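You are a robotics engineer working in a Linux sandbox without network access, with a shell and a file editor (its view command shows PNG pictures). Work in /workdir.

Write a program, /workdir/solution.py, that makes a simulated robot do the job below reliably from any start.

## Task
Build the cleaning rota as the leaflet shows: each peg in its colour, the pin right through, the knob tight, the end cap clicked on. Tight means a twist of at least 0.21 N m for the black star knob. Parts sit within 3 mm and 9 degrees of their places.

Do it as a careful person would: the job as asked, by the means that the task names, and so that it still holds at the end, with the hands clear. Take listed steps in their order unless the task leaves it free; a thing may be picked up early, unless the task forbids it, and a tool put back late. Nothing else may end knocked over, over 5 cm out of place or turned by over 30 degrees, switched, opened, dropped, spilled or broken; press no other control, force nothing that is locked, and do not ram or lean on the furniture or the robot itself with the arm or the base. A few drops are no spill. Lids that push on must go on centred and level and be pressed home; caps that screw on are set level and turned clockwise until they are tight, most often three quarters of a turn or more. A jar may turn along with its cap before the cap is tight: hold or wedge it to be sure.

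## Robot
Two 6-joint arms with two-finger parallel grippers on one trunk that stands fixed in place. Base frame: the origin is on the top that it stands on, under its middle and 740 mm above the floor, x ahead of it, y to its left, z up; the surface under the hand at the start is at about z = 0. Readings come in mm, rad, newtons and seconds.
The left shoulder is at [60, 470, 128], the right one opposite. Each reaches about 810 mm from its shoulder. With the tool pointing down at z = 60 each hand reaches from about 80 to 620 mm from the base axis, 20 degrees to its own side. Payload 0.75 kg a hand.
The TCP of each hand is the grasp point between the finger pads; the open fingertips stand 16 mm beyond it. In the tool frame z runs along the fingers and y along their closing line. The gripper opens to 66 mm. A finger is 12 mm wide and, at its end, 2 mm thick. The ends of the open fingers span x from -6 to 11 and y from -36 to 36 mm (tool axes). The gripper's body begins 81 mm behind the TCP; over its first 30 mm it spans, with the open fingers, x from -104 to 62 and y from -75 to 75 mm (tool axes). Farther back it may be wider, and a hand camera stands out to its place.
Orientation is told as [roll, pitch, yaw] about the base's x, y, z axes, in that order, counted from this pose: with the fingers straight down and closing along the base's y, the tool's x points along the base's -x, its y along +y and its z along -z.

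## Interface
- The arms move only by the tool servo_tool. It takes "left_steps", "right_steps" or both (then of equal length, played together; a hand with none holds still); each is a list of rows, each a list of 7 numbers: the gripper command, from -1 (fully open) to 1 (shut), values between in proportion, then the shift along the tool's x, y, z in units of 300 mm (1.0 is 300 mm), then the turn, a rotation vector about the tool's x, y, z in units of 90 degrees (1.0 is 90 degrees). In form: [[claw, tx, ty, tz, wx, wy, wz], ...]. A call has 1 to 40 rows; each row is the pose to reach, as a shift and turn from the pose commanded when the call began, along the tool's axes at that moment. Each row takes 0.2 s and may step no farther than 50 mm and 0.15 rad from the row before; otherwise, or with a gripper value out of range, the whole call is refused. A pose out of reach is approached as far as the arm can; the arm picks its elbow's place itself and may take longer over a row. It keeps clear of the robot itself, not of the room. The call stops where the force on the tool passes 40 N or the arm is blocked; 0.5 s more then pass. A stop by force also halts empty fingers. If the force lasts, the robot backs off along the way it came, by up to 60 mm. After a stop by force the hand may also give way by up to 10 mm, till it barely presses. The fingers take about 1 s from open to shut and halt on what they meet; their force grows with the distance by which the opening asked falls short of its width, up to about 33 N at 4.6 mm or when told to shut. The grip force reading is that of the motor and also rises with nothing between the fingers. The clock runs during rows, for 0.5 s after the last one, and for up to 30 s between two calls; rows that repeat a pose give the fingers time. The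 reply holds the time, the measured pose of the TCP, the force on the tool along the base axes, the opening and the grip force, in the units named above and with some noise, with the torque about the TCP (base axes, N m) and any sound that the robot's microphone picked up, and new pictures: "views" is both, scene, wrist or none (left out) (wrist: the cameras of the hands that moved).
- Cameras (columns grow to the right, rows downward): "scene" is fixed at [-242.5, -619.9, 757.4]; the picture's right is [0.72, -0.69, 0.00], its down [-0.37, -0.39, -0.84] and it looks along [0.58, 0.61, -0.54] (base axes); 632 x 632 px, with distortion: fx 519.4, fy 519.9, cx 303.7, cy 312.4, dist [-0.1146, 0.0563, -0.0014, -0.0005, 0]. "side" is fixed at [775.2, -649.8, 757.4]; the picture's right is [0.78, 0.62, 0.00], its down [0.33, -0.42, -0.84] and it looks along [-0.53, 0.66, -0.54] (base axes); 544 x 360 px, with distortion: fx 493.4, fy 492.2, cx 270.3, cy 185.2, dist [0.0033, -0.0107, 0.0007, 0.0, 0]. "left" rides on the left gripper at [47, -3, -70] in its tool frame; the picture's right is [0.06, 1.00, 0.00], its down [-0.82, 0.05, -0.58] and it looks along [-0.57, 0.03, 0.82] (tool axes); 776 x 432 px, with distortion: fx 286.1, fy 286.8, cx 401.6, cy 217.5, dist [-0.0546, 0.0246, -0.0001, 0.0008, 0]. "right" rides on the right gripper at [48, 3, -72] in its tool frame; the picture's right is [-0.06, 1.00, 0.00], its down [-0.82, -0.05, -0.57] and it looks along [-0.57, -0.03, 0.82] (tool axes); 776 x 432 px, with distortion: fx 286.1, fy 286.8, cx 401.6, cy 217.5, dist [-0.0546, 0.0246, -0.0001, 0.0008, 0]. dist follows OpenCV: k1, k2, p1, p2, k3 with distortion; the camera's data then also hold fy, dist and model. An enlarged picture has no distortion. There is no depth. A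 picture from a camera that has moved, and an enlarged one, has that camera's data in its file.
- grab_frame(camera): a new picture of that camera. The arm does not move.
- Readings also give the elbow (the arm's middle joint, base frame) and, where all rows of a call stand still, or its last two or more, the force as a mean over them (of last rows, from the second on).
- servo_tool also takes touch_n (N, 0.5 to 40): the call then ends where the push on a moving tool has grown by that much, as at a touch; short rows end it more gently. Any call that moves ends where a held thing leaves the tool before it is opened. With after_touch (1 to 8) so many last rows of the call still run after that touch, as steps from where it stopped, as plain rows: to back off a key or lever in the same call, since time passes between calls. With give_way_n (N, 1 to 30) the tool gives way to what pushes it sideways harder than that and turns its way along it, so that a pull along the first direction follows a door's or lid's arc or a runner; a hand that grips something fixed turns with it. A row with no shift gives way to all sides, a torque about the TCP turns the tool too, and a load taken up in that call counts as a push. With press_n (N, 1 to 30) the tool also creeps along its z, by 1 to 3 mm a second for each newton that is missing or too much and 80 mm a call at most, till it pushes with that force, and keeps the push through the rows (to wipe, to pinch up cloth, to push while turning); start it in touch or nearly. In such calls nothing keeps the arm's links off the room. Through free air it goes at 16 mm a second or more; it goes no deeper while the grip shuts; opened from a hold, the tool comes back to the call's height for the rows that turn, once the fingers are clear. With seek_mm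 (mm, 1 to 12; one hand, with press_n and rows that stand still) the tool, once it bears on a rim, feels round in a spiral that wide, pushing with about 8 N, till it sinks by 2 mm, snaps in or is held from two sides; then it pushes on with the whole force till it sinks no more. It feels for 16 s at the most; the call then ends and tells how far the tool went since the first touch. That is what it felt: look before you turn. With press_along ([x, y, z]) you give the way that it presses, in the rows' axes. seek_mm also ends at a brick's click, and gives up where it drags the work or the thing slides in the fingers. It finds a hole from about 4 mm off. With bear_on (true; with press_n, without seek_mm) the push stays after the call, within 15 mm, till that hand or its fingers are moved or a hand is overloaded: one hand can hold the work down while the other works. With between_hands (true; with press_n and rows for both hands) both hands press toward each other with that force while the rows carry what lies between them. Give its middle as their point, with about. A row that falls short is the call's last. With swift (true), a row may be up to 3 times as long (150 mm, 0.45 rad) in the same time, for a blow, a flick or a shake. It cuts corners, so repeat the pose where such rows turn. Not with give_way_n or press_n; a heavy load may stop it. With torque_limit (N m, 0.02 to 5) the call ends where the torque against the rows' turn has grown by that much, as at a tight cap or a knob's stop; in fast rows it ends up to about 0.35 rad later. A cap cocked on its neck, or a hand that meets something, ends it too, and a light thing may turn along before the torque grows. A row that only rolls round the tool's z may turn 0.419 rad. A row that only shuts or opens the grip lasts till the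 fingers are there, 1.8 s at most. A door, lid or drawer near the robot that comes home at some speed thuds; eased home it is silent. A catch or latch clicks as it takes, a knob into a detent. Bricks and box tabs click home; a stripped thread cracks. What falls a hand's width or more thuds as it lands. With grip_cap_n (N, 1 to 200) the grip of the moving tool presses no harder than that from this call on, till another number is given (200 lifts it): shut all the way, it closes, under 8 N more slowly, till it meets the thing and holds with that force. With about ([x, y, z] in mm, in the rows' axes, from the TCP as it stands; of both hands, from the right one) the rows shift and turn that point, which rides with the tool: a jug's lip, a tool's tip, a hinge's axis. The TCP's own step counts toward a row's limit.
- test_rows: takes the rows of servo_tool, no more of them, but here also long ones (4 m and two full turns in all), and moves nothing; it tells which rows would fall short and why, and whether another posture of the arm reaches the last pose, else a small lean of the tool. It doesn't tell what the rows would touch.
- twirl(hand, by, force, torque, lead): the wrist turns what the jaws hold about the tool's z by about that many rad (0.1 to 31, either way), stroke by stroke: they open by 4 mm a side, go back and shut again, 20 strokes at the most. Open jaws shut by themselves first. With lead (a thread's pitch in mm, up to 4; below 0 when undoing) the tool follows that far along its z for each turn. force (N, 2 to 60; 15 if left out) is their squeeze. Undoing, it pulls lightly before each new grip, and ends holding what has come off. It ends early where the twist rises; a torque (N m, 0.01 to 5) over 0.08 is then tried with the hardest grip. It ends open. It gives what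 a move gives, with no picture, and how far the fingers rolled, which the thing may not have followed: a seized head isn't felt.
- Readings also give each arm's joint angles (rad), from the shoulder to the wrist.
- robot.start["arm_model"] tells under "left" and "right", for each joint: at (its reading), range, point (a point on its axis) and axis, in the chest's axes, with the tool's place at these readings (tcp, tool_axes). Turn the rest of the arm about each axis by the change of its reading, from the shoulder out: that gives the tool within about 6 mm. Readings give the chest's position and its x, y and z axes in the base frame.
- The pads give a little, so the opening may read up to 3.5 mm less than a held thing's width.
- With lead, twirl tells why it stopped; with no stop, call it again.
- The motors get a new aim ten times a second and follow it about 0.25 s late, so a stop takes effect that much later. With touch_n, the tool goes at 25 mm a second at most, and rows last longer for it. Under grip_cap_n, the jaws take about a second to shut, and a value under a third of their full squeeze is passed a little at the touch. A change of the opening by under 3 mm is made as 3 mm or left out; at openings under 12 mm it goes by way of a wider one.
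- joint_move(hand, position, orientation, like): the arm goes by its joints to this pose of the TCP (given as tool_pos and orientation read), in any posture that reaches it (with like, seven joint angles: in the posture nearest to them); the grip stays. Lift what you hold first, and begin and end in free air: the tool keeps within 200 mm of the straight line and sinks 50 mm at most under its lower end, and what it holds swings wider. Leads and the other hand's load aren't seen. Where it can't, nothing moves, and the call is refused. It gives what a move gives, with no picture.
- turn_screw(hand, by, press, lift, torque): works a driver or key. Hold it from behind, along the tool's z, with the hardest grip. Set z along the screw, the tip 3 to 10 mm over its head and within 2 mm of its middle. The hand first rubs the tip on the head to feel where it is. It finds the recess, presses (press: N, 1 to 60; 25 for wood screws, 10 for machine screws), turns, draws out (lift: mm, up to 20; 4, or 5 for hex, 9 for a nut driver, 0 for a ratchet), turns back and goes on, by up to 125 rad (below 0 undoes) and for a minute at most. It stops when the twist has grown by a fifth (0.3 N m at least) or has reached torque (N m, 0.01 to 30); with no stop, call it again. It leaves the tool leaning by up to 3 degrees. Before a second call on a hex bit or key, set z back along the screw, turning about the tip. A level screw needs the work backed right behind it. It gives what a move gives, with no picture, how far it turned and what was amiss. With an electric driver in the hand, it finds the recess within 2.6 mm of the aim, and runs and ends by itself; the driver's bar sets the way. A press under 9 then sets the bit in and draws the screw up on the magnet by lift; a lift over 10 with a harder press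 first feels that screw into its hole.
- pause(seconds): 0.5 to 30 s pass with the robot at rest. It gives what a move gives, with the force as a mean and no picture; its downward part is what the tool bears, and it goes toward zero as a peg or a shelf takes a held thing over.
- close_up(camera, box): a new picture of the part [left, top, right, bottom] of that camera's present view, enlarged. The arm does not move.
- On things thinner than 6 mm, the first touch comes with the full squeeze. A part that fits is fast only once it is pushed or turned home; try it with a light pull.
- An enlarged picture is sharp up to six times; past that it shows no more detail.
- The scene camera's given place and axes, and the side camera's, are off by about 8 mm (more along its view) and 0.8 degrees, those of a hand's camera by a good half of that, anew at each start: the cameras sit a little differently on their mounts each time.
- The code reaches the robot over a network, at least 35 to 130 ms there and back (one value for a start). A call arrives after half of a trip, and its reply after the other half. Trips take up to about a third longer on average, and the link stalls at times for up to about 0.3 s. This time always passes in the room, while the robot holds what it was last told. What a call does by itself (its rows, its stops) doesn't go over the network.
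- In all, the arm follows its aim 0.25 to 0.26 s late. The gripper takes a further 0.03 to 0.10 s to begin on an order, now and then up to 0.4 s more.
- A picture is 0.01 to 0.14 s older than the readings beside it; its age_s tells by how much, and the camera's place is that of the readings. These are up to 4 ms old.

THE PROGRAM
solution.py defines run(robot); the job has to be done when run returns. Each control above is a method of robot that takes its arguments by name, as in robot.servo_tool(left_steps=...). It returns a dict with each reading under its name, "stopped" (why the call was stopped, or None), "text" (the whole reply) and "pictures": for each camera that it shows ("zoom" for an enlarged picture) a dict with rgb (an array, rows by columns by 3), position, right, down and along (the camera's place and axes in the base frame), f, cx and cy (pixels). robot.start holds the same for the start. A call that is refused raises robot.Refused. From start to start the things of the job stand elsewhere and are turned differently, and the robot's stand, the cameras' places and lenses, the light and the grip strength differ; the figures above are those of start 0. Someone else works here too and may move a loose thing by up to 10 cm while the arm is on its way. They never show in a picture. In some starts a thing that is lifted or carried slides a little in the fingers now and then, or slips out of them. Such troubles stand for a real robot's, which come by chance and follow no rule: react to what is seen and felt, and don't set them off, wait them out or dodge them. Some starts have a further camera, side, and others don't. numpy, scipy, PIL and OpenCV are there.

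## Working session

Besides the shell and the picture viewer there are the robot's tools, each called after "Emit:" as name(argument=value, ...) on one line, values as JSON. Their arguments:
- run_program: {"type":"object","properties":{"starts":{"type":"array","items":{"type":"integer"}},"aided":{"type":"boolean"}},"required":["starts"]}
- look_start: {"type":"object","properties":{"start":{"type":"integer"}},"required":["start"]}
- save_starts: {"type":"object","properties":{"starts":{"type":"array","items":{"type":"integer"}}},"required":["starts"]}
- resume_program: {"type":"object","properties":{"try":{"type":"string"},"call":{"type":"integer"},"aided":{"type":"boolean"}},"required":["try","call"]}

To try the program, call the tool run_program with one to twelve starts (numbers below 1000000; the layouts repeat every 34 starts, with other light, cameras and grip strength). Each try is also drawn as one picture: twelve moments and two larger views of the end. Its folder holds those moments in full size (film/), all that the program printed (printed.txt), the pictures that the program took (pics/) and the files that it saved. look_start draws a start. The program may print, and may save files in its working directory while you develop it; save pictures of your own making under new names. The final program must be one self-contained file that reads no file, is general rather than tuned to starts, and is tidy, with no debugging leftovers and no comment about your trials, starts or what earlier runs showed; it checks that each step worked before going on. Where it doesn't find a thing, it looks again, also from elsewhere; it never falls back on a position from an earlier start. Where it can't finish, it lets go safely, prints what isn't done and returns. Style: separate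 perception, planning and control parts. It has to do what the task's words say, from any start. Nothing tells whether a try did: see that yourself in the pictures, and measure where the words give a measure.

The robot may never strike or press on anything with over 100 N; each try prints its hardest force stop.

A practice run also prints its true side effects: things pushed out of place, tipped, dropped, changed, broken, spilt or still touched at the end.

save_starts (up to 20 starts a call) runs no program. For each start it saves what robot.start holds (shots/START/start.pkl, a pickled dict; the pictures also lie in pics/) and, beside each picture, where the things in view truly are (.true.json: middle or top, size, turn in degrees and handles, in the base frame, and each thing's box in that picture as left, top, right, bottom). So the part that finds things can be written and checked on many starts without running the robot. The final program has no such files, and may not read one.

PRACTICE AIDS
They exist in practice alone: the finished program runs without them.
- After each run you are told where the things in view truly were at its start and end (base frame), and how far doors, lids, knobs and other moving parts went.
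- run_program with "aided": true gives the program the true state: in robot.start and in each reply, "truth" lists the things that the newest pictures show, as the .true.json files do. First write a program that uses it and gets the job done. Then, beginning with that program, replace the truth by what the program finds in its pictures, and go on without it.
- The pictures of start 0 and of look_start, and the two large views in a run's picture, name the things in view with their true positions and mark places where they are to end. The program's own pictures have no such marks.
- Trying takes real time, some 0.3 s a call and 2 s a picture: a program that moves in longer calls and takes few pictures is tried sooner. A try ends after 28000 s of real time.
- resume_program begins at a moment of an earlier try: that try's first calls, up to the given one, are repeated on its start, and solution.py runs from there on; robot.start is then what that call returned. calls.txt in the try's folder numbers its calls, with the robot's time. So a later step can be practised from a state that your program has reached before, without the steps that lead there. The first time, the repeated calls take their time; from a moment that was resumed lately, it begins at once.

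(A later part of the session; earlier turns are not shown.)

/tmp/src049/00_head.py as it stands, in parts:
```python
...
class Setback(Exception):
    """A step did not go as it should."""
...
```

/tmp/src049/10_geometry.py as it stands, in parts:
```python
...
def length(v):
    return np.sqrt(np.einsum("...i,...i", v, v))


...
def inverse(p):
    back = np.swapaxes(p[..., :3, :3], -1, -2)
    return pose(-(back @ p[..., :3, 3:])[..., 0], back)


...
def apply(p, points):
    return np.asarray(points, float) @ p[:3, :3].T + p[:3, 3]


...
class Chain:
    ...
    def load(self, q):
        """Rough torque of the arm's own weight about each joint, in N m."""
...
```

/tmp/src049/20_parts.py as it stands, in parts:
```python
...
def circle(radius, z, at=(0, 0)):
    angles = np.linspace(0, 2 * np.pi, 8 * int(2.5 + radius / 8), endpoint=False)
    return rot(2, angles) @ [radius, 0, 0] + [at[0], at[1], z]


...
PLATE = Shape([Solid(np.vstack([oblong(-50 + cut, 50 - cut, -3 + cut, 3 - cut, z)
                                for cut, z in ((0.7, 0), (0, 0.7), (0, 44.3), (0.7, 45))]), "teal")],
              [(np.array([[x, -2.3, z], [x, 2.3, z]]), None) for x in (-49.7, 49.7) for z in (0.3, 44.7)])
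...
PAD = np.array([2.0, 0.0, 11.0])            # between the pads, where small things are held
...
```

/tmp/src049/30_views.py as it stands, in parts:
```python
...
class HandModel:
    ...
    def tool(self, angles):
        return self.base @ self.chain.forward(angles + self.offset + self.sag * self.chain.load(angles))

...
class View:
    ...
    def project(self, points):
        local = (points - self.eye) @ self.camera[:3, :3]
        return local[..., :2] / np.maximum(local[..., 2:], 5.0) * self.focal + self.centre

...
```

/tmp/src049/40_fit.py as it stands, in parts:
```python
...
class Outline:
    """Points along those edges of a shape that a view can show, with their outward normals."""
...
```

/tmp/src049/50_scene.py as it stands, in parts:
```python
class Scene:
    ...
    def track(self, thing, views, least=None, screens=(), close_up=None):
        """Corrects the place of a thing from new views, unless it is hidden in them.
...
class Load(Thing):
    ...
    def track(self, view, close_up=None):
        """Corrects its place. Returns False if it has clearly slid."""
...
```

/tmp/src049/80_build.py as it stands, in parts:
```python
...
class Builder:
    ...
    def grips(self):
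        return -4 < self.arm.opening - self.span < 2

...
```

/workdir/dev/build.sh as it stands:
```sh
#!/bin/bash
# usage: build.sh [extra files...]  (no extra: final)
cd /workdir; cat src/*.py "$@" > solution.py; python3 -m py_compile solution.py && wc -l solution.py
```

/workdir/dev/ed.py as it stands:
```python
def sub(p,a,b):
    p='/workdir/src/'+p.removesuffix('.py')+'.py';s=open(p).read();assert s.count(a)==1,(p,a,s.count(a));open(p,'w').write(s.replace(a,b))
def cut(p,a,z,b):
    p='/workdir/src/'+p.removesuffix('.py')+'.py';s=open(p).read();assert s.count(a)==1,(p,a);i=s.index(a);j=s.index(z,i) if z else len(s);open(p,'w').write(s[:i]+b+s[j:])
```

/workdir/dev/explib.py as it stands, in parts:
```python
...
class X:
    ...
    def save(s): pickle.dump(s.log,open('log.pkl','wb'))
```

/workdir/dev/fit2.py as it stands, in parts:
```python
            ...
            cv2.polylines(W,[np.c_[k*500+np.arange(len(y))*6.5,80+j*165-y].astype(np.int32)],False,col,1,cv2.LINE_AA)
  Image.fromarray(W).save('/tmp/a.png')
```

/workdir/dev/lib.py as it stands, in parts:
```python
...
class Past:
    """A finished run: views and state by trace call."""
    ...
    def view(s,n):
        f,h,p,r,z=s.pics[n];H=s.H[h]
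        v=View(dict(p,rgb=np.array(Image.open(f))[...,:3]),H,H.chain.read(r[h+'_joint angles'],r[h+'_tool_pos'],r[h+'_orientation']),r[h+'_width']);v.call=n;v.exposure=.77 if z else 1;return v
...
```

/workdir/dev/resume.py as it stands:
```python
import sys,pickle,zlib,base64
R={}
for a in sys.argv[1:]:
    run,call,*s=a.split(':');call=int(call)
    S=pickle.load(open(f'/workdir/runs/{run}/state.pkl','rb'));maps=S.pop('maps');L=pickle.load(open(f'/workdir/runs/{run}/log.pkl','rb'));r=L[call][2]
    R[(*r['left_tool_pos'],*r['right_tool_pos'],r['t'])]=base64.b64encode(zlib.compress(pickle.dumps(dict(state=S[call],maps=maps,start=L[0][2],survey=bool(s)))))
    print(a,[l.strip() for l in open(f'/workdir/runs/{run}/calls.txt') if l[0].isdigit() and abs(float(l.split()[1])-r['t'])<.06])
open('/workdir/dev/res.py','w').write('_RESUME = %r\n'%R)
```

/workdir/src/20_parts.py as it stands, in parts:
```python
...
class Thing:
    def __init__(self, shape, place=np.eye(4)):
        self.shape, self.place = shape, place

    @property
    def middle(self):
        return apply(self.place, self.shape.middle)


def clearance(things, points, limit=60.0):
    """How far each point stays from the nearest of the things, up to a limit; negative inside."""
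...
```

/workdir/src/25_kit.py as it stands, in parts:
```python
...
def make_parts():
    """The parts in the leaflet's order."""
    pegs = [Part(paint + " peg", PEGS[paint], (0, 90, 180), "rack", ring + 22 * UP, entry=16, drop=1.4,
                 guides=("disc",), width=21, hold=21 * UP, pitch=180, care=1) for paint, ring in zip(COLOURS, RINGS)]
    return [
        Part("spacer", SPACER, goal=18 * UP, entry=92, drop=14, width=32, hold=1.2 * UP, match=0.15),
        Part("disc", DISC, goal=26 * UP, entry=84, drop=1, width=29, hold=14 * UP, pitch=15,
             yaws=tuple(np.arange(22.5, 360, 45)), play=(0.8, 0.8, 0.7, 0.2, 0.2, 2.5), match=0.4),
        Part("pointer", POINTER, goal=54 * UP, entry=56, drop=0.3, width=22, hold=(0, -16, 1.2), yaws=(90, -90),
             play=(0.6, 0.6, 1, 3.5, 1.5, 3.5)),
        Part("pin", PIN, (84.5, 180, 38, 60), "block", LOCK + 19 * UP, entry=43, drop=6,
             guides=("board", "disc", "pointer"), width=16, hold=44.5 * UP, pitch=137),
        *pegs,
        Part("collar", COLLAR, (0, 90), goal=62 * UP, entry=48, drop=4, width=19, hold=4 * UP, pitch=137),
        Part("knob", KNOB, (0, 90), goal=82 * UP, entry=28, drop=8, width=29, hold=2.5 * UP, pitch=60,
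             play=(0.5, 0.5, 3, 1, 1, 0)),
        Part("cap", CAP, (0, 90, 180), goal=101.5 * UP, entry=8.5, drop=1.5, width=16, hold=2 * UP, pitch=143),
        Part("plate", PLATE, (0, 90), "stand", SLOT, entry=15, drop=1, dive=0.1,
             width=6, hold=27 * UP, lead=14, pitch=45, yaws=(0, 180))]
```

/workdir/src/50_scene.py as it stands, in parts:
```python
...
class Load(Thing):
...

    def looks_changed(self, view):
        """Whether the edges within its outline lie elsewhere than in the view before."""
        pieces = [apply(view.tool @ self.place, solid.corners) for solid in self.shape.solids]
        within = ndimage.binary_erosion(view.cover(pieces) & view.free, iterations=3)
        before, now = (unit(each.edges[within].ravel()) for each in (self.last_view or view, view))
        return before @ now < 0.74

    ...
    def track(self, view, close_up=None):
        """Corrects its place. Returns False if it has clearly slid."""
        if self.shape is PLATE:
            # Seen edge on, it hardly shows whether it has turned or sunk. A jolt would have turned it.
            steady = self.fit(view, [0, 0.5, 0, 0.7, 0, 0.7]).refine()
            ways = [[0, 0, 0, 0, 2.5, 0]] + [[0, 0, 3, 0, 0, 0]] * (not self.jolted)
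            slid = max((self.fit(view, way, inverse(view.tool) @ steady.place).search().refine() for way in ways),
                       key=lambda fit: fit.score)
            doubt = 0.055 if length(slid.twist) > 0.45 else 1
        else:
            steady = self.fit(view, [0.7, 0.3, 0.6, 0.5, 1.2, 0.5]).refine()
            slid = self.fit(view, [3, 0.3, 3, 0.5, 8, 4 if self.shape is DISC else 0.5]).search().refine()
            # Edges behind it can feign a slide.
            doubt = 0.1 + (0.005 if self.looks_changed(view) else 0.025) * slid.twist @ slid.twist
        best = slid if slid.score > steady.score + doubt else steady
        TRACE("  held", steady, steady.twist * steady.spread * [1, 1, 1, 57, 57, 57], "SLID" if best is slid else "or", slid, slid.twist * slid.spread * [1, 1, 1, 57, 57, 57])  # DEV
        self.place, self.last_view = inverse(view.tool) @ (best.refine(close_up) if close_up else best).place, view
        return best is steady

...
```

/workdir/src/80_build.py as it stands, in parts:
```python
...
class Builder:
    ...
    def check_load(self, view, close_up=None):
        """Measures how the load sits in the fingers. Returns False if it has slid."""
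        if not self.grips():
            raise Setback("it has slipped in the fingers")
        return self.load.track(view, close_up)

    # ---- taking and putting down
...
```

```bash
cd /workdir/dev; cat > e_.py <<'E'
from ed import *
sub('50_scene','[[0, 0, 3, 0, 0, 0]] * (not self.jolted)','[[0, 0, 5, 0, 0, 0]] * (not self.jolted)')
sub('50_scene','doubt = 0.055 if length(slid.twist) > 0.45 else 1','doubt = 0.055 if length(slid.twist) > 0.4 else 1')
sub('50_scene','''    def looks_changed(self, view):''','''    @property
    def dangles(self):
        """Whether it is the plate, held so near its top that it would swing at a touch."""
        return self.shape is PLATE and apply(inverse(self.place), PAD)[2] > PLATE.height - 5.5

    def looks_changed(self, view):''')
sub('80_build','''        if not self.grips():
            raise Setback("it has slipped in the fingers")
        return self.load.track(view, close_up)
''','''        steady = self.grips() and self.load.track(view, close_up)
        if not self.grips() or self.load.dangles:
            raise Setback("it has slipped in the fingers")
        return steady
''')
sub('25_kit','pitch=45, yaws=(0, 180))]','pitch=45, yaws=(0, 180), match=0.4)]')
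E
python3 e_.py; python3 resume.py 049_start228:751; cd ..; bash dev/build.sh dev/trace.py dev/xlib.py dev/res.py
```

```text
049_start228:751 ['751 997.0 s servo_tool']
2270 solution.py
```

Emit:
resume_program(try="049_start228", call=751, aided=true)

```text
start 228: the program ran to its end; ended at 1219 s after 112 calls; force stops 0; side effects: none; picture: runs/050_start228/film.png
truly, at the start (base frame, mm): rota board middle [328.0, 356.0, 55.0], turned -93.0 degrees; flat spacer middle [162.0, 164.0, 4.0], turned -154.0 degrees; rota disc middle [193.0, 648.0, 14.0], turned -72.0 degrees; red room peg middle [224.0, 147.0, 20.0], turned 9.0 degrees; orange room peg middle [369.0, 118.0, 26.0], turned -90.0 degrees; yellow room peg middle [317.0, 205.0, 20.0], turned 104.0 degrees; green room peg middle [347.0, -25.0, 20.0], turned -65.0 degrees; blue room peg middle [369.0, 72.0, 26.0], turned -90.0 degrees; purple room peg middle [321.0, 118.0, 26.0], turned -90.0 degrees; black room peg middle [369.0, 164.0, 26.0], turned -90.0 degrees; white room peg middle [369.0, 26.0, 26.0], turned -90.0 degrees; red pointer middle [369.0, 606.0, 4.0], turned -155.0 degrees; lock pin middle [551.0, 131.0, 7.0], turned 72.0 degrees; tall collar middle [172.0, 105.0, 10.0], turned 123.0 degrees; title plate middle [437.0, 149.0, 31.0], turned -99.0 degrees; black star knob middle [204.0, -33.0, 8.0], turned -97.0 degrees
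truly, at the end (base frame, mm): rota board middle [326.0, 357.0, 55.0], turned -93.0 degrees; flat spacer middle [316.0, 358.0, 22.0], turned -134.0 degrees; rota disc middle [316.0, 358.0, 40.0], turned -93.0 degrees; red room peg middle [367.0, 333.0, 41.0], turned 27.0 degrees; orange room peg middle [335.0, 303.0, 41.0], turned -60.0 degrees; yellow room peg middle [291.0, 306.0, 41.0], turned 124.0 degrees; green room peg middle [261.0, 339.0, 41.0], turned -74.0 degrees; blue room peg middle [264.0, 382.0, 41.0], turned -97.0 degrees; purple room peg middle [297.0, 412.0, 41.0], turned -62.0 degrees; black room peg middle [341.0, 409.0, 41.0], turned -11.0 degrees; white room peg middle [370.0, 377.0, 41.0], turned -6.0 degrees; red pointer middle [291.0, 359.0, 58.0], turned -94.0 degrees; lock pin middle [283.0, 359.0, 48.0], turned -116.0 degrees; tall collar middle [316.0, 357.0, 72.0], turned -152.0 degrees; title plate middle [439.0, 350.0, 41.0], turned -93.0 degrees; black star knob middle [316.0, 358.0, 89.0], turned -92.0 degrees
board: it has slipped in the fingers
The rota is built.
```

```bash
cd /workdir; grep -vE "track (spacer|disc|pointer|pin|.* peg|collar|knob|cap)" runs/050_start228/trace.txt | cut -c1-170 | head -50
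```

```text
2   held #1 s0.34 v0.59 [0 -0.3 0 0 0 0.5] SLID #2 s0.62 v0.59 [0.0 0 14.0 0 0 0]
2 SETBACK board it has slipped in the fingers 
5   held #3 s0.69 v0.60 [0.0 0.1 0 -0.1 0 -0.6] or #4 s0.74 v0.60 [0.0 0 0.5 0 0 0]
12   track plate  #5 s0.82 v0.89 [0.3 2.3 -0.1 0 0 0.2]
65 SURVEY 24
73   track board  #6 s0.73 v1.12 [-0.1 -0.3 0 0 0.1 0]
73 found pla 0.72
73 PLATE left 0.0 0.2  t1150 cpu12
75   track plate  #22 s0.65 v0.89 [-0.2 -0.1 -0.2 0 0 0.1]
80   shut 4.8 [0.0 -0.7 -0.9] [-0.3 0.1 1.1]
82   held #23 s0.53 v0.61 [0.0 -0.2 0 0 0 -0.1] or #24 s0.58 v0.61 [0.0 0 0.8 0 0 0]
85   held #25 s0.56 v0.68 [0.0 0 0 -0.2 0 -0.1] or #26 s0.63 v0.68 [0.0 0 0 0 0.7 0]
85   track board  #27 s0.70 v0.10 [-0.1 0 0.1 0 0 -0.1]
86   down 27 0.54 -0.92 0.66 3.1
87   down 24 0.01 -0.01 -0.02 4.2
88   down 21 -0.23 -0.04 0.06 4.3
90   held #28 s0.54 v0.59 [0.0 -0.2 0 1.4 0 0.4] or #29 s0.59 v0.59 [0 0 0 0 0.7 0]
90   track board  #30 s0.68 v0.10 [0.2 -0.1 0 0 0 0.2]
91   down 18.5 0.58 0.66 1.42 -0.6
92   down 16.8 0.36 0.91 -0.30 1.2
93   down 15.9 0.37 -0.10 0.16 1.5
94   down 14 0.14 -0.28 0.33 2.3
95   down 12 0.15 -0.23 -0.35 3.0
96   down 9.5 0.36 0.75 -0.20 3.6
97   down 5.2 0.67 0.87 0.31 4.7
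98   down 1.0 0.38 1.16 0.31 -0.8
101   track plate  #31 s0.44 v0.84 [-0.4 -0.3 0.7 -0.5 1.1 0.1]
110   track board  #32 s0.75 v1.12 [0.0 0 -0.4 0.1 0 0]
110   track plate  #48 s0.80 v0.72 [-0.1 0.4 -0.6 -0.2 0 0.9]
112 END cpu 16 mem 247
```

```bash
cd /workdir; bash dev/build.sh dev/trace.py dev/xlib.py; cp -r src /tmp/src051
```

```text
2269 solution.py
```

Emit:
run_program(starts=[206,208,215,222,232,234,235], aided=true)

```text
start 206: the program ran to its end; ended at 1606 s after 1033 calls; force stops 0; side effects: none; picture: runs/051_start206/film.png
truly, at the start (base frame, mm): rota board middle [352.0, 108.0, 55.0], turned -79.0 degrees; flat spacer middle [578.0, -200.0, 4.0], turned -2.0 degrees; rota disc middle [253.0, 359.0, 14.0], turned 105.0 degrees; red room peg middle [321.0, -178.0, 26.0], turned -90.0 degrees; orange room peg middle [369.0, -132.0, 26.0], turned -90.0 degrees; yellow room peg middle [167.0, -42.0, 20.0], turned -128.0 degrees; green room peg middle [264.0, -89.0, 20.0], turned 48.0 degrees; blue room peg middle [369.0, -178.0, 26.0], turned -90.0 degrees; purple room peg middle [220.0, -103.0, 20.0], turned 101.0 degrees; black room peg middle [369.0, -86.0, 26.0], turned -90.0 degrees; white room peg middle [360.0, -279.0, 10.0], turned -6.0 degrees; red pointer middle [410.0, 352.0, 4.0], turned -142.0 degrees; lock pin middle [422.0, -323.0, 7.0], turned -133.0 degrees; tall collar middle [160.0, 167.0, 10.0], turned -14.0 degrees; title plate middle [467.0, -107.0, 31.0], turned -106.0 degrees; black star knob middle [194.0, -202.0, 8.0], turned -70.0 degrees
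truly, at the end (base frame, mm): rota board middle [350.0, 110.0, 55.0], turned -80.0 degrees; flat spacer middle [340.0, 108.0, 22.0], turned -18.0 degrees; rota disc middle [341.0, 108.0, 40.0], turned -80.0 degrees; red room peg middle [397.0, 95.0, 41.0], turned -151.0 degrees; orange room peg middle [372.0, 59.0, 41.0], turned 118.0 degrees; yellow room peg middle [328.0, 52.0, 41.0], turned -52.0 degrees; green room peg middle [291.0, 78.0, 41.0], turned 5.0 degrees; blue room peg middle [284.0, 121.0, 41.0], turned -57.0 degrees; purple room peg middle [310.0, 157.0, 41.0], turned 53.0 degrees; black room peg middle [353.0, 165.0, 41.0], turned 57.0 degrees; white room peg middle [390.0, 139.0, 41.0], turned -152.0 degrees; red pointer middle [316.0, 104.0, 58.0], turned -81.0 degrees; lock pin middle [307.0, 103.0, 48.0], turned 125.0 degrees; tall collar middle [341.0, 108.0, 72.0], turned 58.0 degrees; title plate middle [461.0, 129.0, 41.0], turned -80.0 degrees; black star knob middle [340.0, 109.0, 89.0], turned 38.0 degrees
spacer: it is not where it was
The rota is built.

start 208: the program ran to its end; ended at 1379 s after 920 calls; force stops 0; side effects: none; picture: runs/051_start208/film.png
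truly, at the start (base frame, mm): rota board middle [340.0, 143.0, 55.0], turned -88.0 degrees; flat spacer middle [126.0, -131.0, 4.0], turned -12.0 degrees; rota disc middle [259.0, 415.0, 14.0], turned 49.0 degrees; red room peg middle [190.0, -122.0, 20.0], turned 108.0 degrees; orange room peg middle [373.0, -72.0, 26.0], turned -87.0 degrees; yellow room peg middle [323.0, -29.0, 26.0], turned -87.0 degrees; green room peg middle [185.0, -193.0, 20.0], turned -59.0 degrees; blue room peg middle [375.0, -118.0, 26.0], turned -87.0 degrees; purple room peg middle [325.0, -75.0, 26.0], turned -87.0 degrees; black room peg middle [416.0, -16.0, 10.0], turned 92.0 degrees; white room peg middle [239.0, -113.0, 20.0], turned -7.0 degrees; red pointer middle [581.0, 398.0, 4.0], turned -103.0 degrees; lock pin middle [402.0, -230.0, 35.0], turned -89.0 degrees; tall collar middle [85.0, 53.0, 10.0], turned 103.0 degrees; title plate middle [458.0, -68.0, 31.0], turned -87.0 degrees; black star knob middle [100.0, -36.0, 8.0], turned -105.0 degrees
truly, at the end (base frame, mm): rota board middle [337.0, 146.0, 55.0], turned -88.0 degrees; flat spacer middle [326.0, 146.0, 22.0], turned -157.0 degrees; rota disc middle [327.0, 145.0, 40.0], turned -89.0 degrees; red room peg middle [382.0, 124.0, 41.0], turned 22.0 degrees; orange room peg middle [350.0, 93.0, 41.0], turned -35.0 degrees; yellow room peg middle [306.0, 91.0, 41.0], turned -63.0 degrees; green room peg middle [274.0, 122.0, 41.0], turned -92.0 degrees; blue room peg middle [273.0, 166.0, 41.0], turned -34.0 degrees; purple room peg middle [304.0, 198.0, 41.0], turned 141.0 degrees; black room peg middle [348.0, 199.0, 41.0], turned 159.0 degrees; white room peg middle [380.0, 169.0, 41.0], turned -47.0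 degrees; red pointer middle [302.0, 144.0, 58.0], turned -89.0 degrees; lock pin middle [294.0, 144.0, 48.0], turned 67.0 degrees; tall collar middle [327.0, 145.0, 72.0], turned 118.0 degrees; title plate middle [450.0, 150.0, 41.0], turned -88.0 degrees; black star knob middle [327.0, 146.0, 89.0], turned -85.0 degrees
The rota is built.

start 215: the program ran to its end; ended at 1135 s after 800 calls; force stops 0; side effects: none; picture: runs/051_start215/film.png
truly, at the start (base frame, mm): rota board middle [311.0, 345.0, 55.0], turned -92.0 degrees; flat spacer middle [213.0, 130.0, 4.0], turned 37.0 degrees; rota disc middle [183.0, 649.0, 14.0], turned -109.0 degrees; red room peg middle [321.0, 72.0, 26.0], turned -90.0 degrees; orange room peg middle [369.0, 118.0, 26.0], turned -90.0 degrees; yellow room peg middle [265.0, 157.0, 20.0], turned -86.0 degrees; green room peg middle [230.0, 13.0, 20.0], turned -169.0 degrees; blue room peg middle [369.0, 72.0, 26.0], turned -90.0 degrees; purple room peg middle [321.0, 118.0, 26.0], turned -90.0 degrees; black room peg middle [369.0, 164.0, 26.0], turned -90.0 degrees; white room peg middle [387.0, -78.0, 20.0], turned 69.0 degrees; red pointer middle [547.0, 631.0, 4.0], turned -82.0 degrees; lock pin middle [595.0, 75.0, 7.0], turned -153.0 degrees; tall collar middle [69.0, 242.0, 10.0], turned 176.0 degrees; title plate middle [460.0, 129.0, 31.0], turned -87.0 degrees; black star knob middle [154.0, 117.0, 8.0], turned 160.0 degrees
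truly, at the end (base frame, mm): rota board middle [310.0, 345.0, 55.0], turned -92.0 degrees; flat spacer middle [299.0, 345.0, 22.0], turned 140.0 degrees; rota disc middle [299.0, 346.0, 40.0], turned -92.0 degrees; red room peg middle [351.0, 322.0, 41.0], turned -44.0 degrees; orange room peg middle [319.0, 291.0, 41.0], turned -99.0 degrees; yellow room peg middle [275.0, 293.0, 41.0], turned -56.0 degrees; green room peg middle [244.0, 326.0, 41.0], turned -45.0 degrees; blue room peg middle [246.0, 370.0, 41.0], turned -99.0 degrees; purple room peg middle [279.0, 400.0, 41.0], turned -70.0 degrees; black room peg middle [323.0, 398.0, 41.0], turned -26.0 degrees; white room peg middle [353.0, 365.0, 41.0], turned 110.0 degrees; red pointer middle [275.0, 346.0, 58.0], turned -93.0 degrees; lock pin middle [266.0, 347.0, 48.0], turned -59.0 degrees; tall collar middle [300.0, 345.0, 72.0], turned -96.0 degrees; title plate middle [422.0, 342.0, 41.0], turned -92.0 degrees; black star knob middle [300.0, 345.0, 89.0], turned 155.0 degrees
The rota is built.

start 222: the program ran to its end; ended at 1484 s after 1002 calls; force stops 0; side effects: none; picture: runs/051_start222/film.png
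truly, at the start (base frame, mm): rota board middle [271.0, 202.0, 55.0], turned 100.0 degrees; flat spacer middle [224.0, -120.0, 4.0], turned 177.0 degrees; rota disc middle [250.0, 471.0, 14.0], turned 13.0 degrees; red room peg middle [209.0, -40.0, 20.0], turned -63.0 degrees; orange room peg middle [369.0, -82.0, 26.0], turned -90.0 degrees; yellow room peg middle [200.0, 7.0, 20.0], turned 94.0 degrees; green room peg middle [226.0, -256.0, 20.0], turned 89.0 degrees; blue room peg middle [369.0, -128.0, 26.0], turned -90.0 degrees; purple room peg middle [263.0, 26.0, 20.0], turned 113.0 degrees; black room peg middle [369.0, -36.0, 26.0], turned -90.0 degrees; white room peg middle [365.0, -234.0, 20.0], turned -152.0 degrees; red pointer middle [435.0, 474.0, 4.0], turned 34.0 degrees; lock pin middle [434.0, -223.0, 7.0], turned 174.0 degrees; tall collar middle [310.0, -275.0, 10.0], turned -165.0 degrees; title plate middle [477.0, -43.0, 31.0], turned -103.0 degrees; black star knob middle [87.0, -112.0, 8.0], turned -87.0 degrees
truly, at the end (base frame, mm): rota board middle [270.0, 205.0, 55.0], turned 100.0 degrees; flat spacer middle [279.0, 206.0, 22.0], turned 1.0 degrees; rota disc middle [279.0, 207.0, 40.0], turned 100.0 degrees; red room peg middle [223.0, 219.0, 41.0], turned -19.0 degrees; orange room peg middle [248.0, 255.0, 41.0], turned -79.0 degrees; yellow room peg middle [291.0, 263.0, 41.0], turned 103.0 degrees; green room peg middle [328.0, 238.0, 41.0], turned 60.0 degrees; blue room peg middle [335.0, 195.0, 41.0], turned -78.0 degrees; purple room peg middle [311.0, 159.0, 41.0], turned 109.0 degrees; black room peg middle [267.0, 151.0, 41.0], turned 56.0 degrees; white room peg middle [231.0, 175.0, 41.0], turned -113.0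 degrees; red pointer middle [303.0, 211.0, 58.0], turned 100.0 degrees; lock pin middle [312.0, 212.0, 48.0], turned -43.0 degrees; tall collar middle [279.0, 207.0, 72.0], turned -51.0 degrees; title plate middle [159.0, 184.0, 41.0], turned 100.0 degrees; black star knob middle [280.0, 206.0, 89.0], turned 143.0 degrees
The rota is built.

start 232: the program ran to its end; ended at 1885 s after 1211 calls; force stops 0; side effects: none; picture: runs/051_start232/film.png
truly, at the start (base frame, mm): rota board middle [311.0, 152.0, 55.0], turned -89.0 degrees; flat spacer middle [492.0, 215.0, 4.0], turned -74.0 degrees; rota disc middle [318.0, 396.0, 14.0], turned 120.0 degrees; red room peg middle [222.0, -157.0, 11.0], turned -99.0 degrees; orange room peg middle [383.0, -91.0, 26.0], turned -90.0 degrees; yellow room peg middle [303.0, 5.0, 20.0], turned -4.0 degrees; green room peg middle [216.0, -123.0, 20.0], turned 68.0 degrees; blue room peg middle [382.0, -137.0, 26.0], turned -90.0 degrees; purple room peg middle [335.0, -91.0, 26.0], turned -90.0 degrees; black room peg middle [383.0, -45.0, 26.0], turned -90.0 degrees; white room peg middle [433.0, -267.0, 20.0], turned 72.0 degrees; red pointer middle [486.0, 516.0, 4.0], turned 22.0 degrees; lock pin middle [582.0, -205.0, 7.0], turned -74.0 degrees; tall collar middle [233.0, -5.0, 10.0], turned 24.0 degrees; title plate middle [497.0, -68.0, 31.0], turned -90.0 degrees; black star knob middle [150.0, -122.0, 8.0], turned -145.0 degrees
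truly, at the end (base frame, mm): rota board middle [266.0, 189.0, 55.0], turned -91.0 degrees; flat spacer middle [256.0, 190.0, 22.0], turned -36.0 degrees; rota disc middle [257.0, 189.0, 40.0], turned -90.0 degrees; red room peg middle [310.0, 167.0, 41.0], turned 72.0 degrees; orange room peg middle [279.0, 136.0, 41.0], turned -80.0 degrees; yellow room peg middle [235.0, 136.0, 41.0], turned -11.0 degrees; green room peg middle [204.0, 167.0, 41.0], turned -117.0 degrees; blue room peg middle [204.0, 211.0, 41.0], turned -51.0 degrees; purple room peg middle [235.0, 243.0, 41.0], turned 151.0 degrees; black room peg middle [279.0, 242.0, 41.0], turned 89.0 degrees; white room peg middle [311.0, 211.0, 41.0], turned 121.0 degrees; red pointer middle [232.0, 189.0, 58.0], turned -91.0 degrees; lock pin middle [223.0, 190.0, 48.0], turned 160.0 degrees; tall collar middle [257.0, 189.0, 72.0], turned 86.0 degrees; title plate middle [379.0, 186.0, 41.0], turned -91.0 degrees; black star knob middle [256.0, 189.0, 89.0], turned 107.0 degrees
spacer: the board is not where it was
plate: it does not go in
The rota is built.

start 234: the program ran to its end; ended at 1527 s after 983 calls; force stops 0; side effects: none; picture: runs/051_start234/film.png
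truly, at the start (base frame, mm): rota board middle [297.0, 175.0, 55.0], turned 168.0 degrees; flat spacer middle [161.0, -224.0, 4.0], turned -11.0 degrees; rota disc middle [287.0, 448.0, 14.0], turned -99.0 degrees; red room peg middle [332.0, -143.0, 26.0], turned -90.0 degrees; orange room peg middle [380.0, -96.0, 26.0], turned -90.0 degrees; yellow room peg middle [331.0, -51.0, 26.0], turned -90.0 degrees; green room peg middle [364.0, -256.0, 20.0], turned 151.0 degrees; blue room peg middle [380.0, -142.0, 26.0], turned -90.0 degrees; purple room peg middle [332.0, -97.0, 26.0], turned -90.0 degrees; black room peg middle [379.0, -50.0, 26.0], turned -90.0 degrees; white room peg middle [497.0, -276.0, 20.0], turned 155.0 degrees; red pointer middle [434.0, 528.0, 4.0], turned -122.0 degrees; lock pin middle [538.0, -197.0, 7.0], turned 149.0 degrees; tall collar middle [261.0, -113.0, 10.0], turned -169.0 degrees; title plate middle [481.0, -52.0, 31.0], turned -71.0 degrees; black star knob middle [167.0, -11.0, 8.0], turned -20.0 degrees
truly, at the end (base frame, mm): rota board middle [298.0, 181.0, 55.0], turned 167.0 degrees; flat spacer middle [300.0, 191.0, 22.0], turned -110.0 degrees; rota disc middle [299.0, 190.0, 40.0], turned 166.0 degrees; red room peg middle [265.0, 144.0, 41.0], turned -93.0 degrees; orange room peg middle [243.0, 181.0, 41.0], turned -26.0 degrees; yellow room peg middle [252.0, 224.0, 41.0], turned 70.0 degrees; green room peg middle [291.0, 247.0, 41.0], turned -161.0 degrees; blue room peg middle [334.0, 237.0, 41.0], turned 18.0 degrees; purple room peg middle [356.0, 198.0, 41.0], turned 67.0 degrees; black room peg middle [346.0, 156.0, 41.0], turned -165.0 degrees; white room peg middle [308.0, 133.0, 41.0], turned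 -151.0 degrees; red pointer middle [306.0, 214.0, 58.0], turned 166.0 degrees; lock pin middle [307.0, 223.0, 48.0], turned -93.0 degrees; tall collar middle [299.0, 190.0, 72.0], turned 155.0 degrees; title plate middle [272.0, 71.0, 41.0], turned 167.0 degrees; black star knob middle [300.0, 191.0, 89.0], turned -11.0 degrees
spacer: the fingers missed it
The rota is built.

start 235: the program ran to its end; ended at 1544 s after 1007 calls; force stops 0; side effects: none; picture: runs/051_start235/film.png
truly, at the start (base frame, mm): rota board middle [273.0, 84.0, 55.0], turned 1.0 degrees; flat spacer middle [467.0, 74.0, 4.0], turned -13.0 degrees; rota disc middle [246.0, 416.0, 14.0], turned 83.0 degrees; red room peg middle [321.0, -178.0, 26.0], turned -90.0 degrees; orange room peg middle [369.0, -132.0, 26.0], turned -90.0 degrees; yellow room peg middle [321.0, -86.0, 26.0], turned -90.0 degrees; green room peg middle [210.0, -254.0, 20.0], turned -30.0 degrees; blue room peg middle [369.0, -178.0, 26.0], turned -90.0 degrees; purple room peg middle [167.0, -120.0, 20.0], turned -101.0 degrees; black room peg middle [369.0, -86.0, 26.0], turned -90.0 degrees; white room peg middle [504.0, -233.0, 20.0], turned -161.0 degrees; red pointer middle [375.0, 291.0, 4.0], turned 159.0 degrees; lock pin middle [508.0, -315.0, 7.0], turned 121.0 degrees; tall collar middle [168.0, -208.0, 10.0], turned 98.0 degrees; title plate middle [441.0, -92.0, 31.0], turned -96.0 degrees; black star knob middle [220.0, -151.0, 8.0], turned -53.0 degrees
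truly, at the end (base frame, mm): rota board middle [271.0, 87.0, 55.0], turned 1.0 degrees; flat spacer middle [272.0, 77.0, 22.0], turned 13.0 degrees; rota disc middle [271.0, 77.0, 40.0], turned 0.0 degrees; red room peg middle [293.0, 131.0, 41.0], turned -30.0 degrees; orange room peg middle [324.0, 100.0, 41.0], turned 24.0 degrees; yellow room peg middle [325.0, 56.0, 41.0], turned -137.0 degrees; green room peg middle [293.0, 24.0, 41.0], turned 65.0 degrees; blue room peg middle [249.0, 24.0, 41.0], turned 80.0 degrees; purple room peg middle [218.0, 55.0, 41.0], turned -32.0 degrees; black room peg middle [218.0, 99.0, 41.0], turned -119.0 degrees; white room peg middle [249.0, 132.0, 41.0], turned -95.0 degrees; red pointer middle [272.0, 52.0, 58.0], turned 0.0 degrees; lock pin middle [272.0, 44.0, 48.0], turned 99.0 degrees; tall collar middle [272.0, 77.0, 72.0], turned -68.0 degrees; title plate middle [269.0, 200.0, 41.0], turned 0.0 degrees; black star knob middle [271.0, 77.0, 89.0], turned -172.0 degrees
The rota is built.
```

```bash
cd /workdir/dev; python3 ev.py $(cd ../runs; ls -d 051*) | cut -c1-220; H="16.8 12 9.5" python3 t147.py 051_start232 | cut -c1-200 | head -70
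```

```text
== 051_start206
52 spacer R-15>
54 SETBACK spacer it is not where it was 
107 spacer R28> sp di B194 po | 255 pin R53 | 286 white R53> wh gr gr re re bl bl bl ye or or pu co | 778 knob L37 T T T | 902 cap L0 snap | 950 plate R0> | 970 plate L15 B992
1033 END cpu 114 mem 423
== 051_start208
50 spacer L15 di po | 171 pin R45 B197 wh gr gr re bl bl | 460 black R-105> | 482 black L53> bl ye or pu co | 710 knob L0
   786 [l z101 w27] board(1) -3 2 0 0 0; disc(1) -2 3 0 0 0 T T T
839 cap L0 snap | 881 plate L37
920 END cpu 87 mem 372
== 051_start215
50 spacer L0 di po | 156 pin L-70> | 176 pin L53 wh wh gr re bl bl ye or pu co | 591 knob L0 T T T | 712 cap L0 snap | 763 plate L0
800 END cpu 76 mem 489
== 051_start222
50 spacer L15 di po | 156 pin R-124> | 177 pin R-87> | 197 pin L53 wh wh gr gr re bl bl bl ye or or pu co co | 727 knob L15 B753 B767
   834 [l z99 w28] disc(1) -2 3 0 -1 0 T T
   872 [l z99 w27] board(1) -1 3 0 0 0 T
887 cap L0 snap | 929 plate R-15> | 949 plate L0 B970
1002 END cpu 97 mem 476
== 051_start232
50 spacer L0
   51 [l z62 w41] board(1) -42 34 0 -2 0
61 SETBACK spacer the board is not where it was 
   62 [l z156 w31] spacer(1) 0 -1 14 0 0
   63 [l z36 w31] spacer(1) -142 -185 -117 -61 0
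   65 [l z26 w31] spacer(1) 2 0 -9 0 0
   67 [l z14 w31] spacer(1) 0 1 -10 0 0
125 spacer L0 di po | 235 pin R53 wh wh gr | 382 red R53> re bl bl bl ye or or pu co | 725 knob L15
   801 [l z98 w27] board(1) -3 3 0 0 0; disc(1) -2 3 0 0 0 T T T
846 cap L0 snap | 901 plate R-15> | 921 plate L0 B942 B957 B972 B988 B1000 B1025 B1037 B1052 B1065
1070 SETBACK plate it does not go in 
   1071 [l z68 w5] plate(1) -206 -281 -21 31 -4
   1073 [l z54 w5] plate(1) 0 3 -13 0 1
   1075 [l z44 w5] plate(1) -1 3 -9 0 0
1139 plate L0 B1161 B1182
1211 END cpu 123 mem 426
== 051_start234
52 spacer R0>
60 SETBACK spacer the fingers missed it 
112 spacer L15 di po B211 | 238 pin R-87> | 257 pin L53 wh wh
   334 [l z71 w20] disc(1) 1 -2 0 -2 0
350 green R0> gr re re bl bl bl ye or or pu co | 753 knob L0
   799 [l z98 w26] board(1) 2 4 0 -1 0; disc(1) 2 5 0 -1 0 T T T
874 cap L0 snap | 917 plate R-15> | 940 plate L0
983 END cpu 107 mem 431
== 051_start235
50 spacer L0 di po | 157 pin R-87> | 178 pin L53 wh wh gr gr re re bl bl bl ye or or pu | 694 collar R28 | 739 knob L28
   849 [l z99 w27] board(1) -2 3 0 0 0; disc(1) -2 3 0 -2 0 T T T
874 cap L0 snap | 920 plate R0> | 941 plate L0 B963 B976
1007 END cpu 100 mem 370
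== 051_start232
901 PLATE right -15.0
921 PLATE left 0.0

 940 16.8 bel   0.5  0.3 17.1 t 6.1 | first   0.5  1.3 17.1 t 6.1 | true  -0.0  1.0 17.0 t6
 942   12 bel   0.0  0.9 14.8 t 6.2 | first  -0.0  1.9 14.8 t 6.2 | true   0.0  2.0 15.0 t6 B
 952 16.8 bel   0.3  1.2 16.9 t 5.5 | first   0.3  2.1 16.9 t 5.5 | true   0.0  2.0 17.0 t6
 956   12 bel  -0.5  1.3 13.8 t 5.7 | first  -0.5  2.2 13.8 t 5.7 | true   0.0  3.0 13.0 t5
 957  9.5 bel  -1.7  0.9 12.4 t 6.0 | first  -1.8  1.7 12.4 t 6.0 | true  -1.0  2.0 11.0 t3 B SLID
 970 16.8 bel   0.1 -0.6 17.2 t 5.6 | first  -0.6  0.1 18.6 t10.5 | true  -0.0  0.0 17.0 t6
 972   12 bel  -0.6  0.6 14.2 t 5.7 | first  -1.3  1.2 15.6 t10.6 | true  -1.0  2.0 14.0 t6 B SLID
 985 16.8 bel  -0.2  1.9 16.4 t 5.6 | first  -1.0  2.1 18.2 t11.9 | true   0.0  2.0 16.0 t6
 988   12 bel  -0.3  2.3 14.9 t 6.0 | first  -1.1  2.5 16.7 t12.3 | true   0.0  3.0 15.0 t6 B
 998 16.8 bel   0.5 -0.9 17.1 t 5.5 | first  -0.3 -0.6 18.9 t11.8 | true   1.0  0.0 17.0 t6
 1000   12 bel  -0.2  0.1 14.0 t 5.6 | first  -1.0  0.4 15.8 t11.9 | true  -0.0  1.0 14.0 t5 B
 1010 16.8 bel  -1.5 -0.7 15.7 t 5.7 | first  -2.3 -0.5 17.5 t12.0 | true  -2.0  0.1 16.0 t5
 1022 16.8 bel  -0.6  0.8 16.8 t 5.8 | first  -1.4  1.4 18.7 t12.1 | true  -1.0  2.0 17.0 t5
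 1025   12 bel  -1.0  0.9 14.1 t 5.9 | first  -1.8  1.6 16.0 t12.2 | true  -1.0  2.0 14.0 t5 B
 1035 16.8 bel   0.2 -2.3 16.5 t 5.5 | first  -0.6 -2.0 18.3 t11.8 | true  -0.1 -2.0 16.0 t5
 1037   12 bel  -0.3 -1.3 14.0 t 5.8 | first  -1.1 -1.0 15.9 t12.1 | true  -0.0 -1.0 14.0 t5 B SLID
 1050 16.8 bel  -0.1  3.3 16.7 t 5.4 | first  -1.1  3.7 19.1 t13.4 | true   0.0  4.0 17.0 t6
 1052   12 bel  -0.2  4.0 14.1 t 5.6 | first  -1.2  4.4 16.4 t13.5 | true   0.1  5.0 15.0 t6 B
 1062 16.8 bel   0.9  1.1 15.1 t 5.5 | first  -0.1  2.1 17.4 t13.5 | true   1.0  2.0 15.0 t6
 1064   12 bel  -0.4  1.7 13.0 t 5.8 | first  -1.3  2.7 15.3 t13.8 | true   0.0  3.0 13.0 t4
 1065  9.5 bel  -1.1  1.2 12.2 t 6.2 | first  -2.1  2.2 14.5 t14.1 | true  -1.0  3.0 12.0 t4 B SLID1139 PLATE left 0.0

 1158 16.8 bel  -0.0  0.7 16.8 t 5.7 | first  -0.0  1.6 16.8 t 5.7 | true   0.0  2.0 18.0 t6
 1160   12 bel   0.5  0.4 13.4 t 5.8 | first   0.5  1.3 13.4 t 5.8 | true   1.0  2.0 14.0 t6
 1161  9.5 bel  -0.7  0.1 12.1 t 6.1 | first  -0.7  1.0 12.1 t 6.1 | true  -0.0  1.0 12.0 t4 B SLID
 1179 16.8 bel   0.3  0.9 16.2 t 5.4 | first   0.2  2.1 16.6 t 6.8 | true   1.0  2.0 17.0 t5
 1181   12 bel   0.1  0.9 12.3 t 5.5 | first  -0.0  2.1 12.7 t 6.9 | true   1.0  2.0 13.0 t5
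 1182  9.5 bel  -0.1  0.7 11.9 t 5.7 | first  -0.3  1.9 12.3 t 7.1 | true   0.0  2.0 12.0 t4 B
 1192 16.8 bel  -0.0 -0.1 16.6 t 5.7 | first  -0.2  0.6 17.0 t 7.1 | true   1.0  0.0 17.0 t3
 1194   12 bel  -0.1 -0.2 11.6 t 5.6 | first  -0.2  0.4 12.0 t 7.1 | true   1.0  1.0 12.0 t3
 1195  9.5 bel   1.4 -1.1  9.5 t 5.6 | first   1.3 -0.4  9.9 t 7.1 | true   2.0 -0.0 10.0 t3
```

```bash
cd /workdir/dev; cat > t160.py <<'E'
from lib import *
# close-ups above the slot, with the believed plate and ridge drawn
ims=[]
for a in sys.argv[1:]:
    run,ks=a.split(':');P=Past(run)
    Z=[n for n in P.pics if P.pics[n][4] and P.S.get(n) and P.S[n]['load'] and P.S[n]['load'][0]=='plate']
    for k in map(int,ks.split(',')):
        n=Z[k];S=P.S[n];v=P.view(n);im=v.rgb.copy();B=S['parts']['board']['place'];pl=v.tool@S['load'][1]
        for x0,x1,y in [(-55,55,y) for y in (-7.2,-3.6,3.6,7.2)]:
            for p in v.project(apply(B,np.linspace([x0,123+y,28],[x1,123+y,28],40))): cv2.circle(im,tuple(np.rint(p).astype(int).tolist()),1,(0,255,0),-1)
        for p in v.project(Outline(PLATE,pl,v).points): cv2.circle(im,tuple(np.rint(p).astype(int).tolist()),1,(255,0,255),-1)
        cv2.putText(im,'%s %d'%(run[-3:],n),(200,20),0,.6,(255,255,0),2);ims.append(im[:,190:590])
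while len(ims)%4: ims.append(ims[0]*0)
Image.fromarray(np.vstack([np.hstack(ims[k:k+4]) for k in range(0,len(ims),4)])).save('/tmp/a.png')
E
python3 t160.py 051_start232:0,2,4 051_start235:0 051_start215:0 051_start206:0 051_start222:0 051_start234:0
```

```text
(no output)
```

View /tmp/a.png

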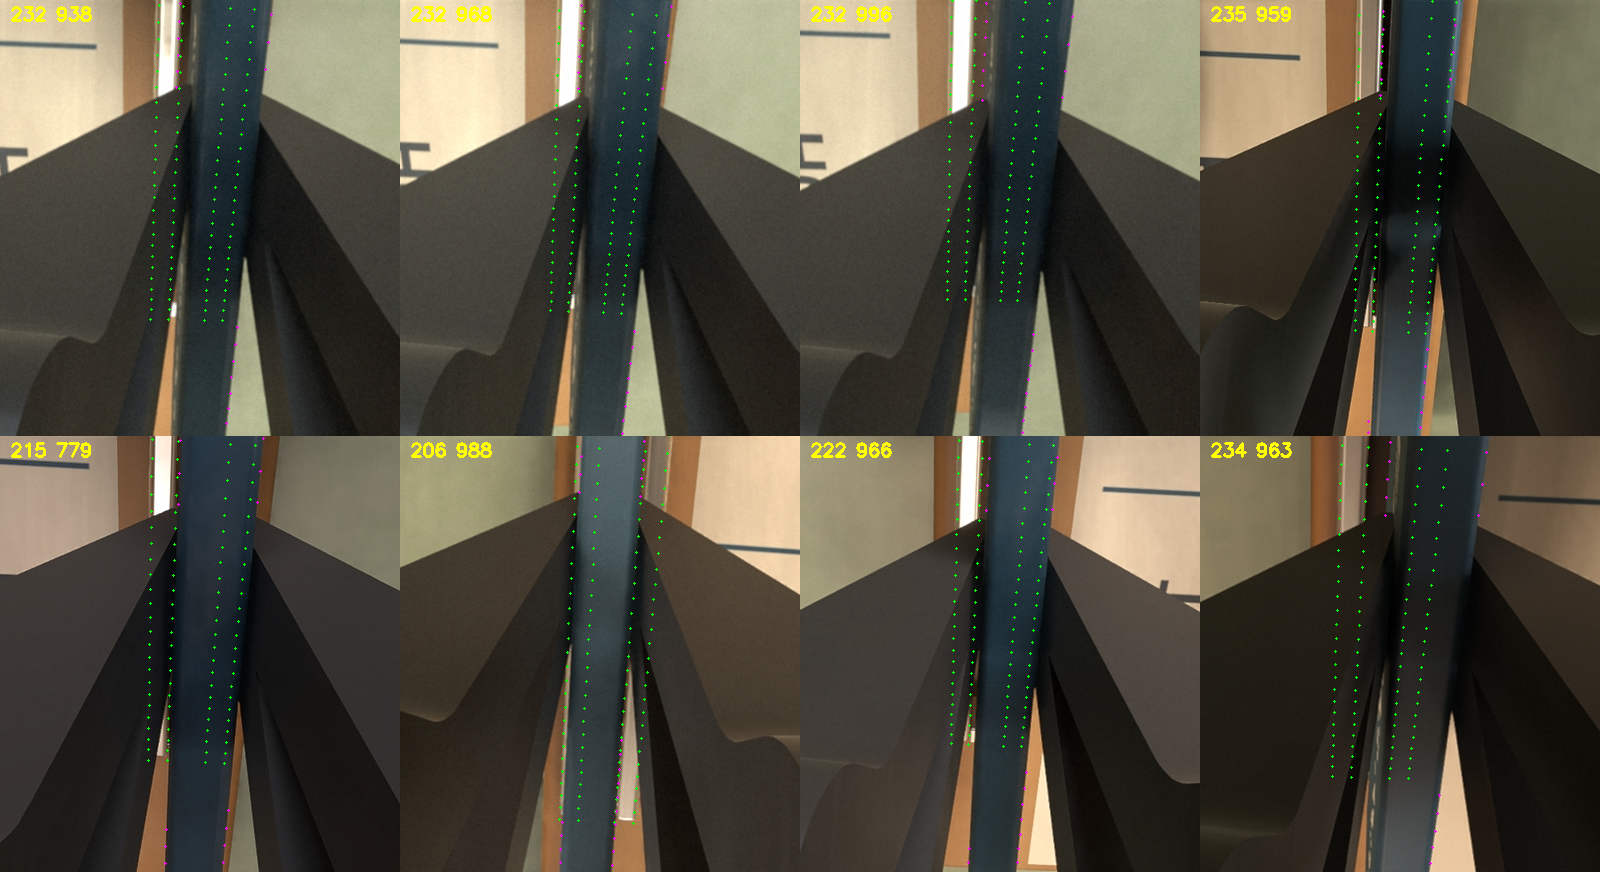

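```bash
cd /workdir/dev; cat > t161.py <<'E'
from lib import *
# the plate's leading corner above the slot, enlarged from ordinary pictures
ims=[]
for a in sys.argv[1:]:
    run,ks=a.split(':');P=Past(run)
    Z=[n for n in P.pics if P.pics[n][4] and P.S.get(n) and P.S[n]['load'] and P.S[n]['load'][0]=='plate']
    for k in map(int,ks.split(',')):
        n=Z[k];S=P.S[n];v=P.view(n-1);B=S['parts']['board']['place'];pl=v.tool@S['load'][1];e=np.sign(S['load'][1][0,0])
        c=v.project(apply(pl,[e*45,0,15]));K=6
        im=cv2.warpAffine(v.rgb,np.array([[K,0,200-K*c[0]],[0,K,220-K*c[1]]]),(400,440),flags=cv2.INTER_CUBIC)
        im=(255*(im/255.)**.6).astype(np.uint8)
        def dots(pts,col):
            for p in (v.project(pts)-c)*K+[200,220]: cv2.circle(im,tuple(np.rint(p).astype(int).tolist()),1,col,-1)
        for y in (-7.2,-3.6,3.6,7.2): dots(apply(B,np.linspace([-55,123+y,28],[55,123+y,28],40)),(0,255,0))
        for y in (-3,3):
            dots(apply(pl,np.linspace([e*50,y,0.7],[e*50,y,44.3],10)),(255,0,255));dots(apply(pl,np.linspace([e*50,y,44.3],[0,y,44.3],20)),(255,0,255));dots(apply(pl,np.linspace([e*50,y,.7],[0,y,.7],14)),(255,255,0))
        eye=apply(inverse(pl),v.eye)
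        cv2.putText(im,'%s %d eye %.0f %.1f'%(run[-3:],n,eye[0]*e,eye[1]),(10,20),0,.6,(255,255,0),2);ims.append(im)
while len(ims)%4: ims.append(ims[0]*0)
Image.fromarray(np.vstack([np.hstack(ims[k:k+4]) for k in range(0,len(ims),4)])).save('/tmp/a.png')
E
python3 t161.py 051_start232:0,2,4 051_start235:0 051_start215:0 051_start206:0 051_start222:0 051_start234:0
```

```text
(no output)
```

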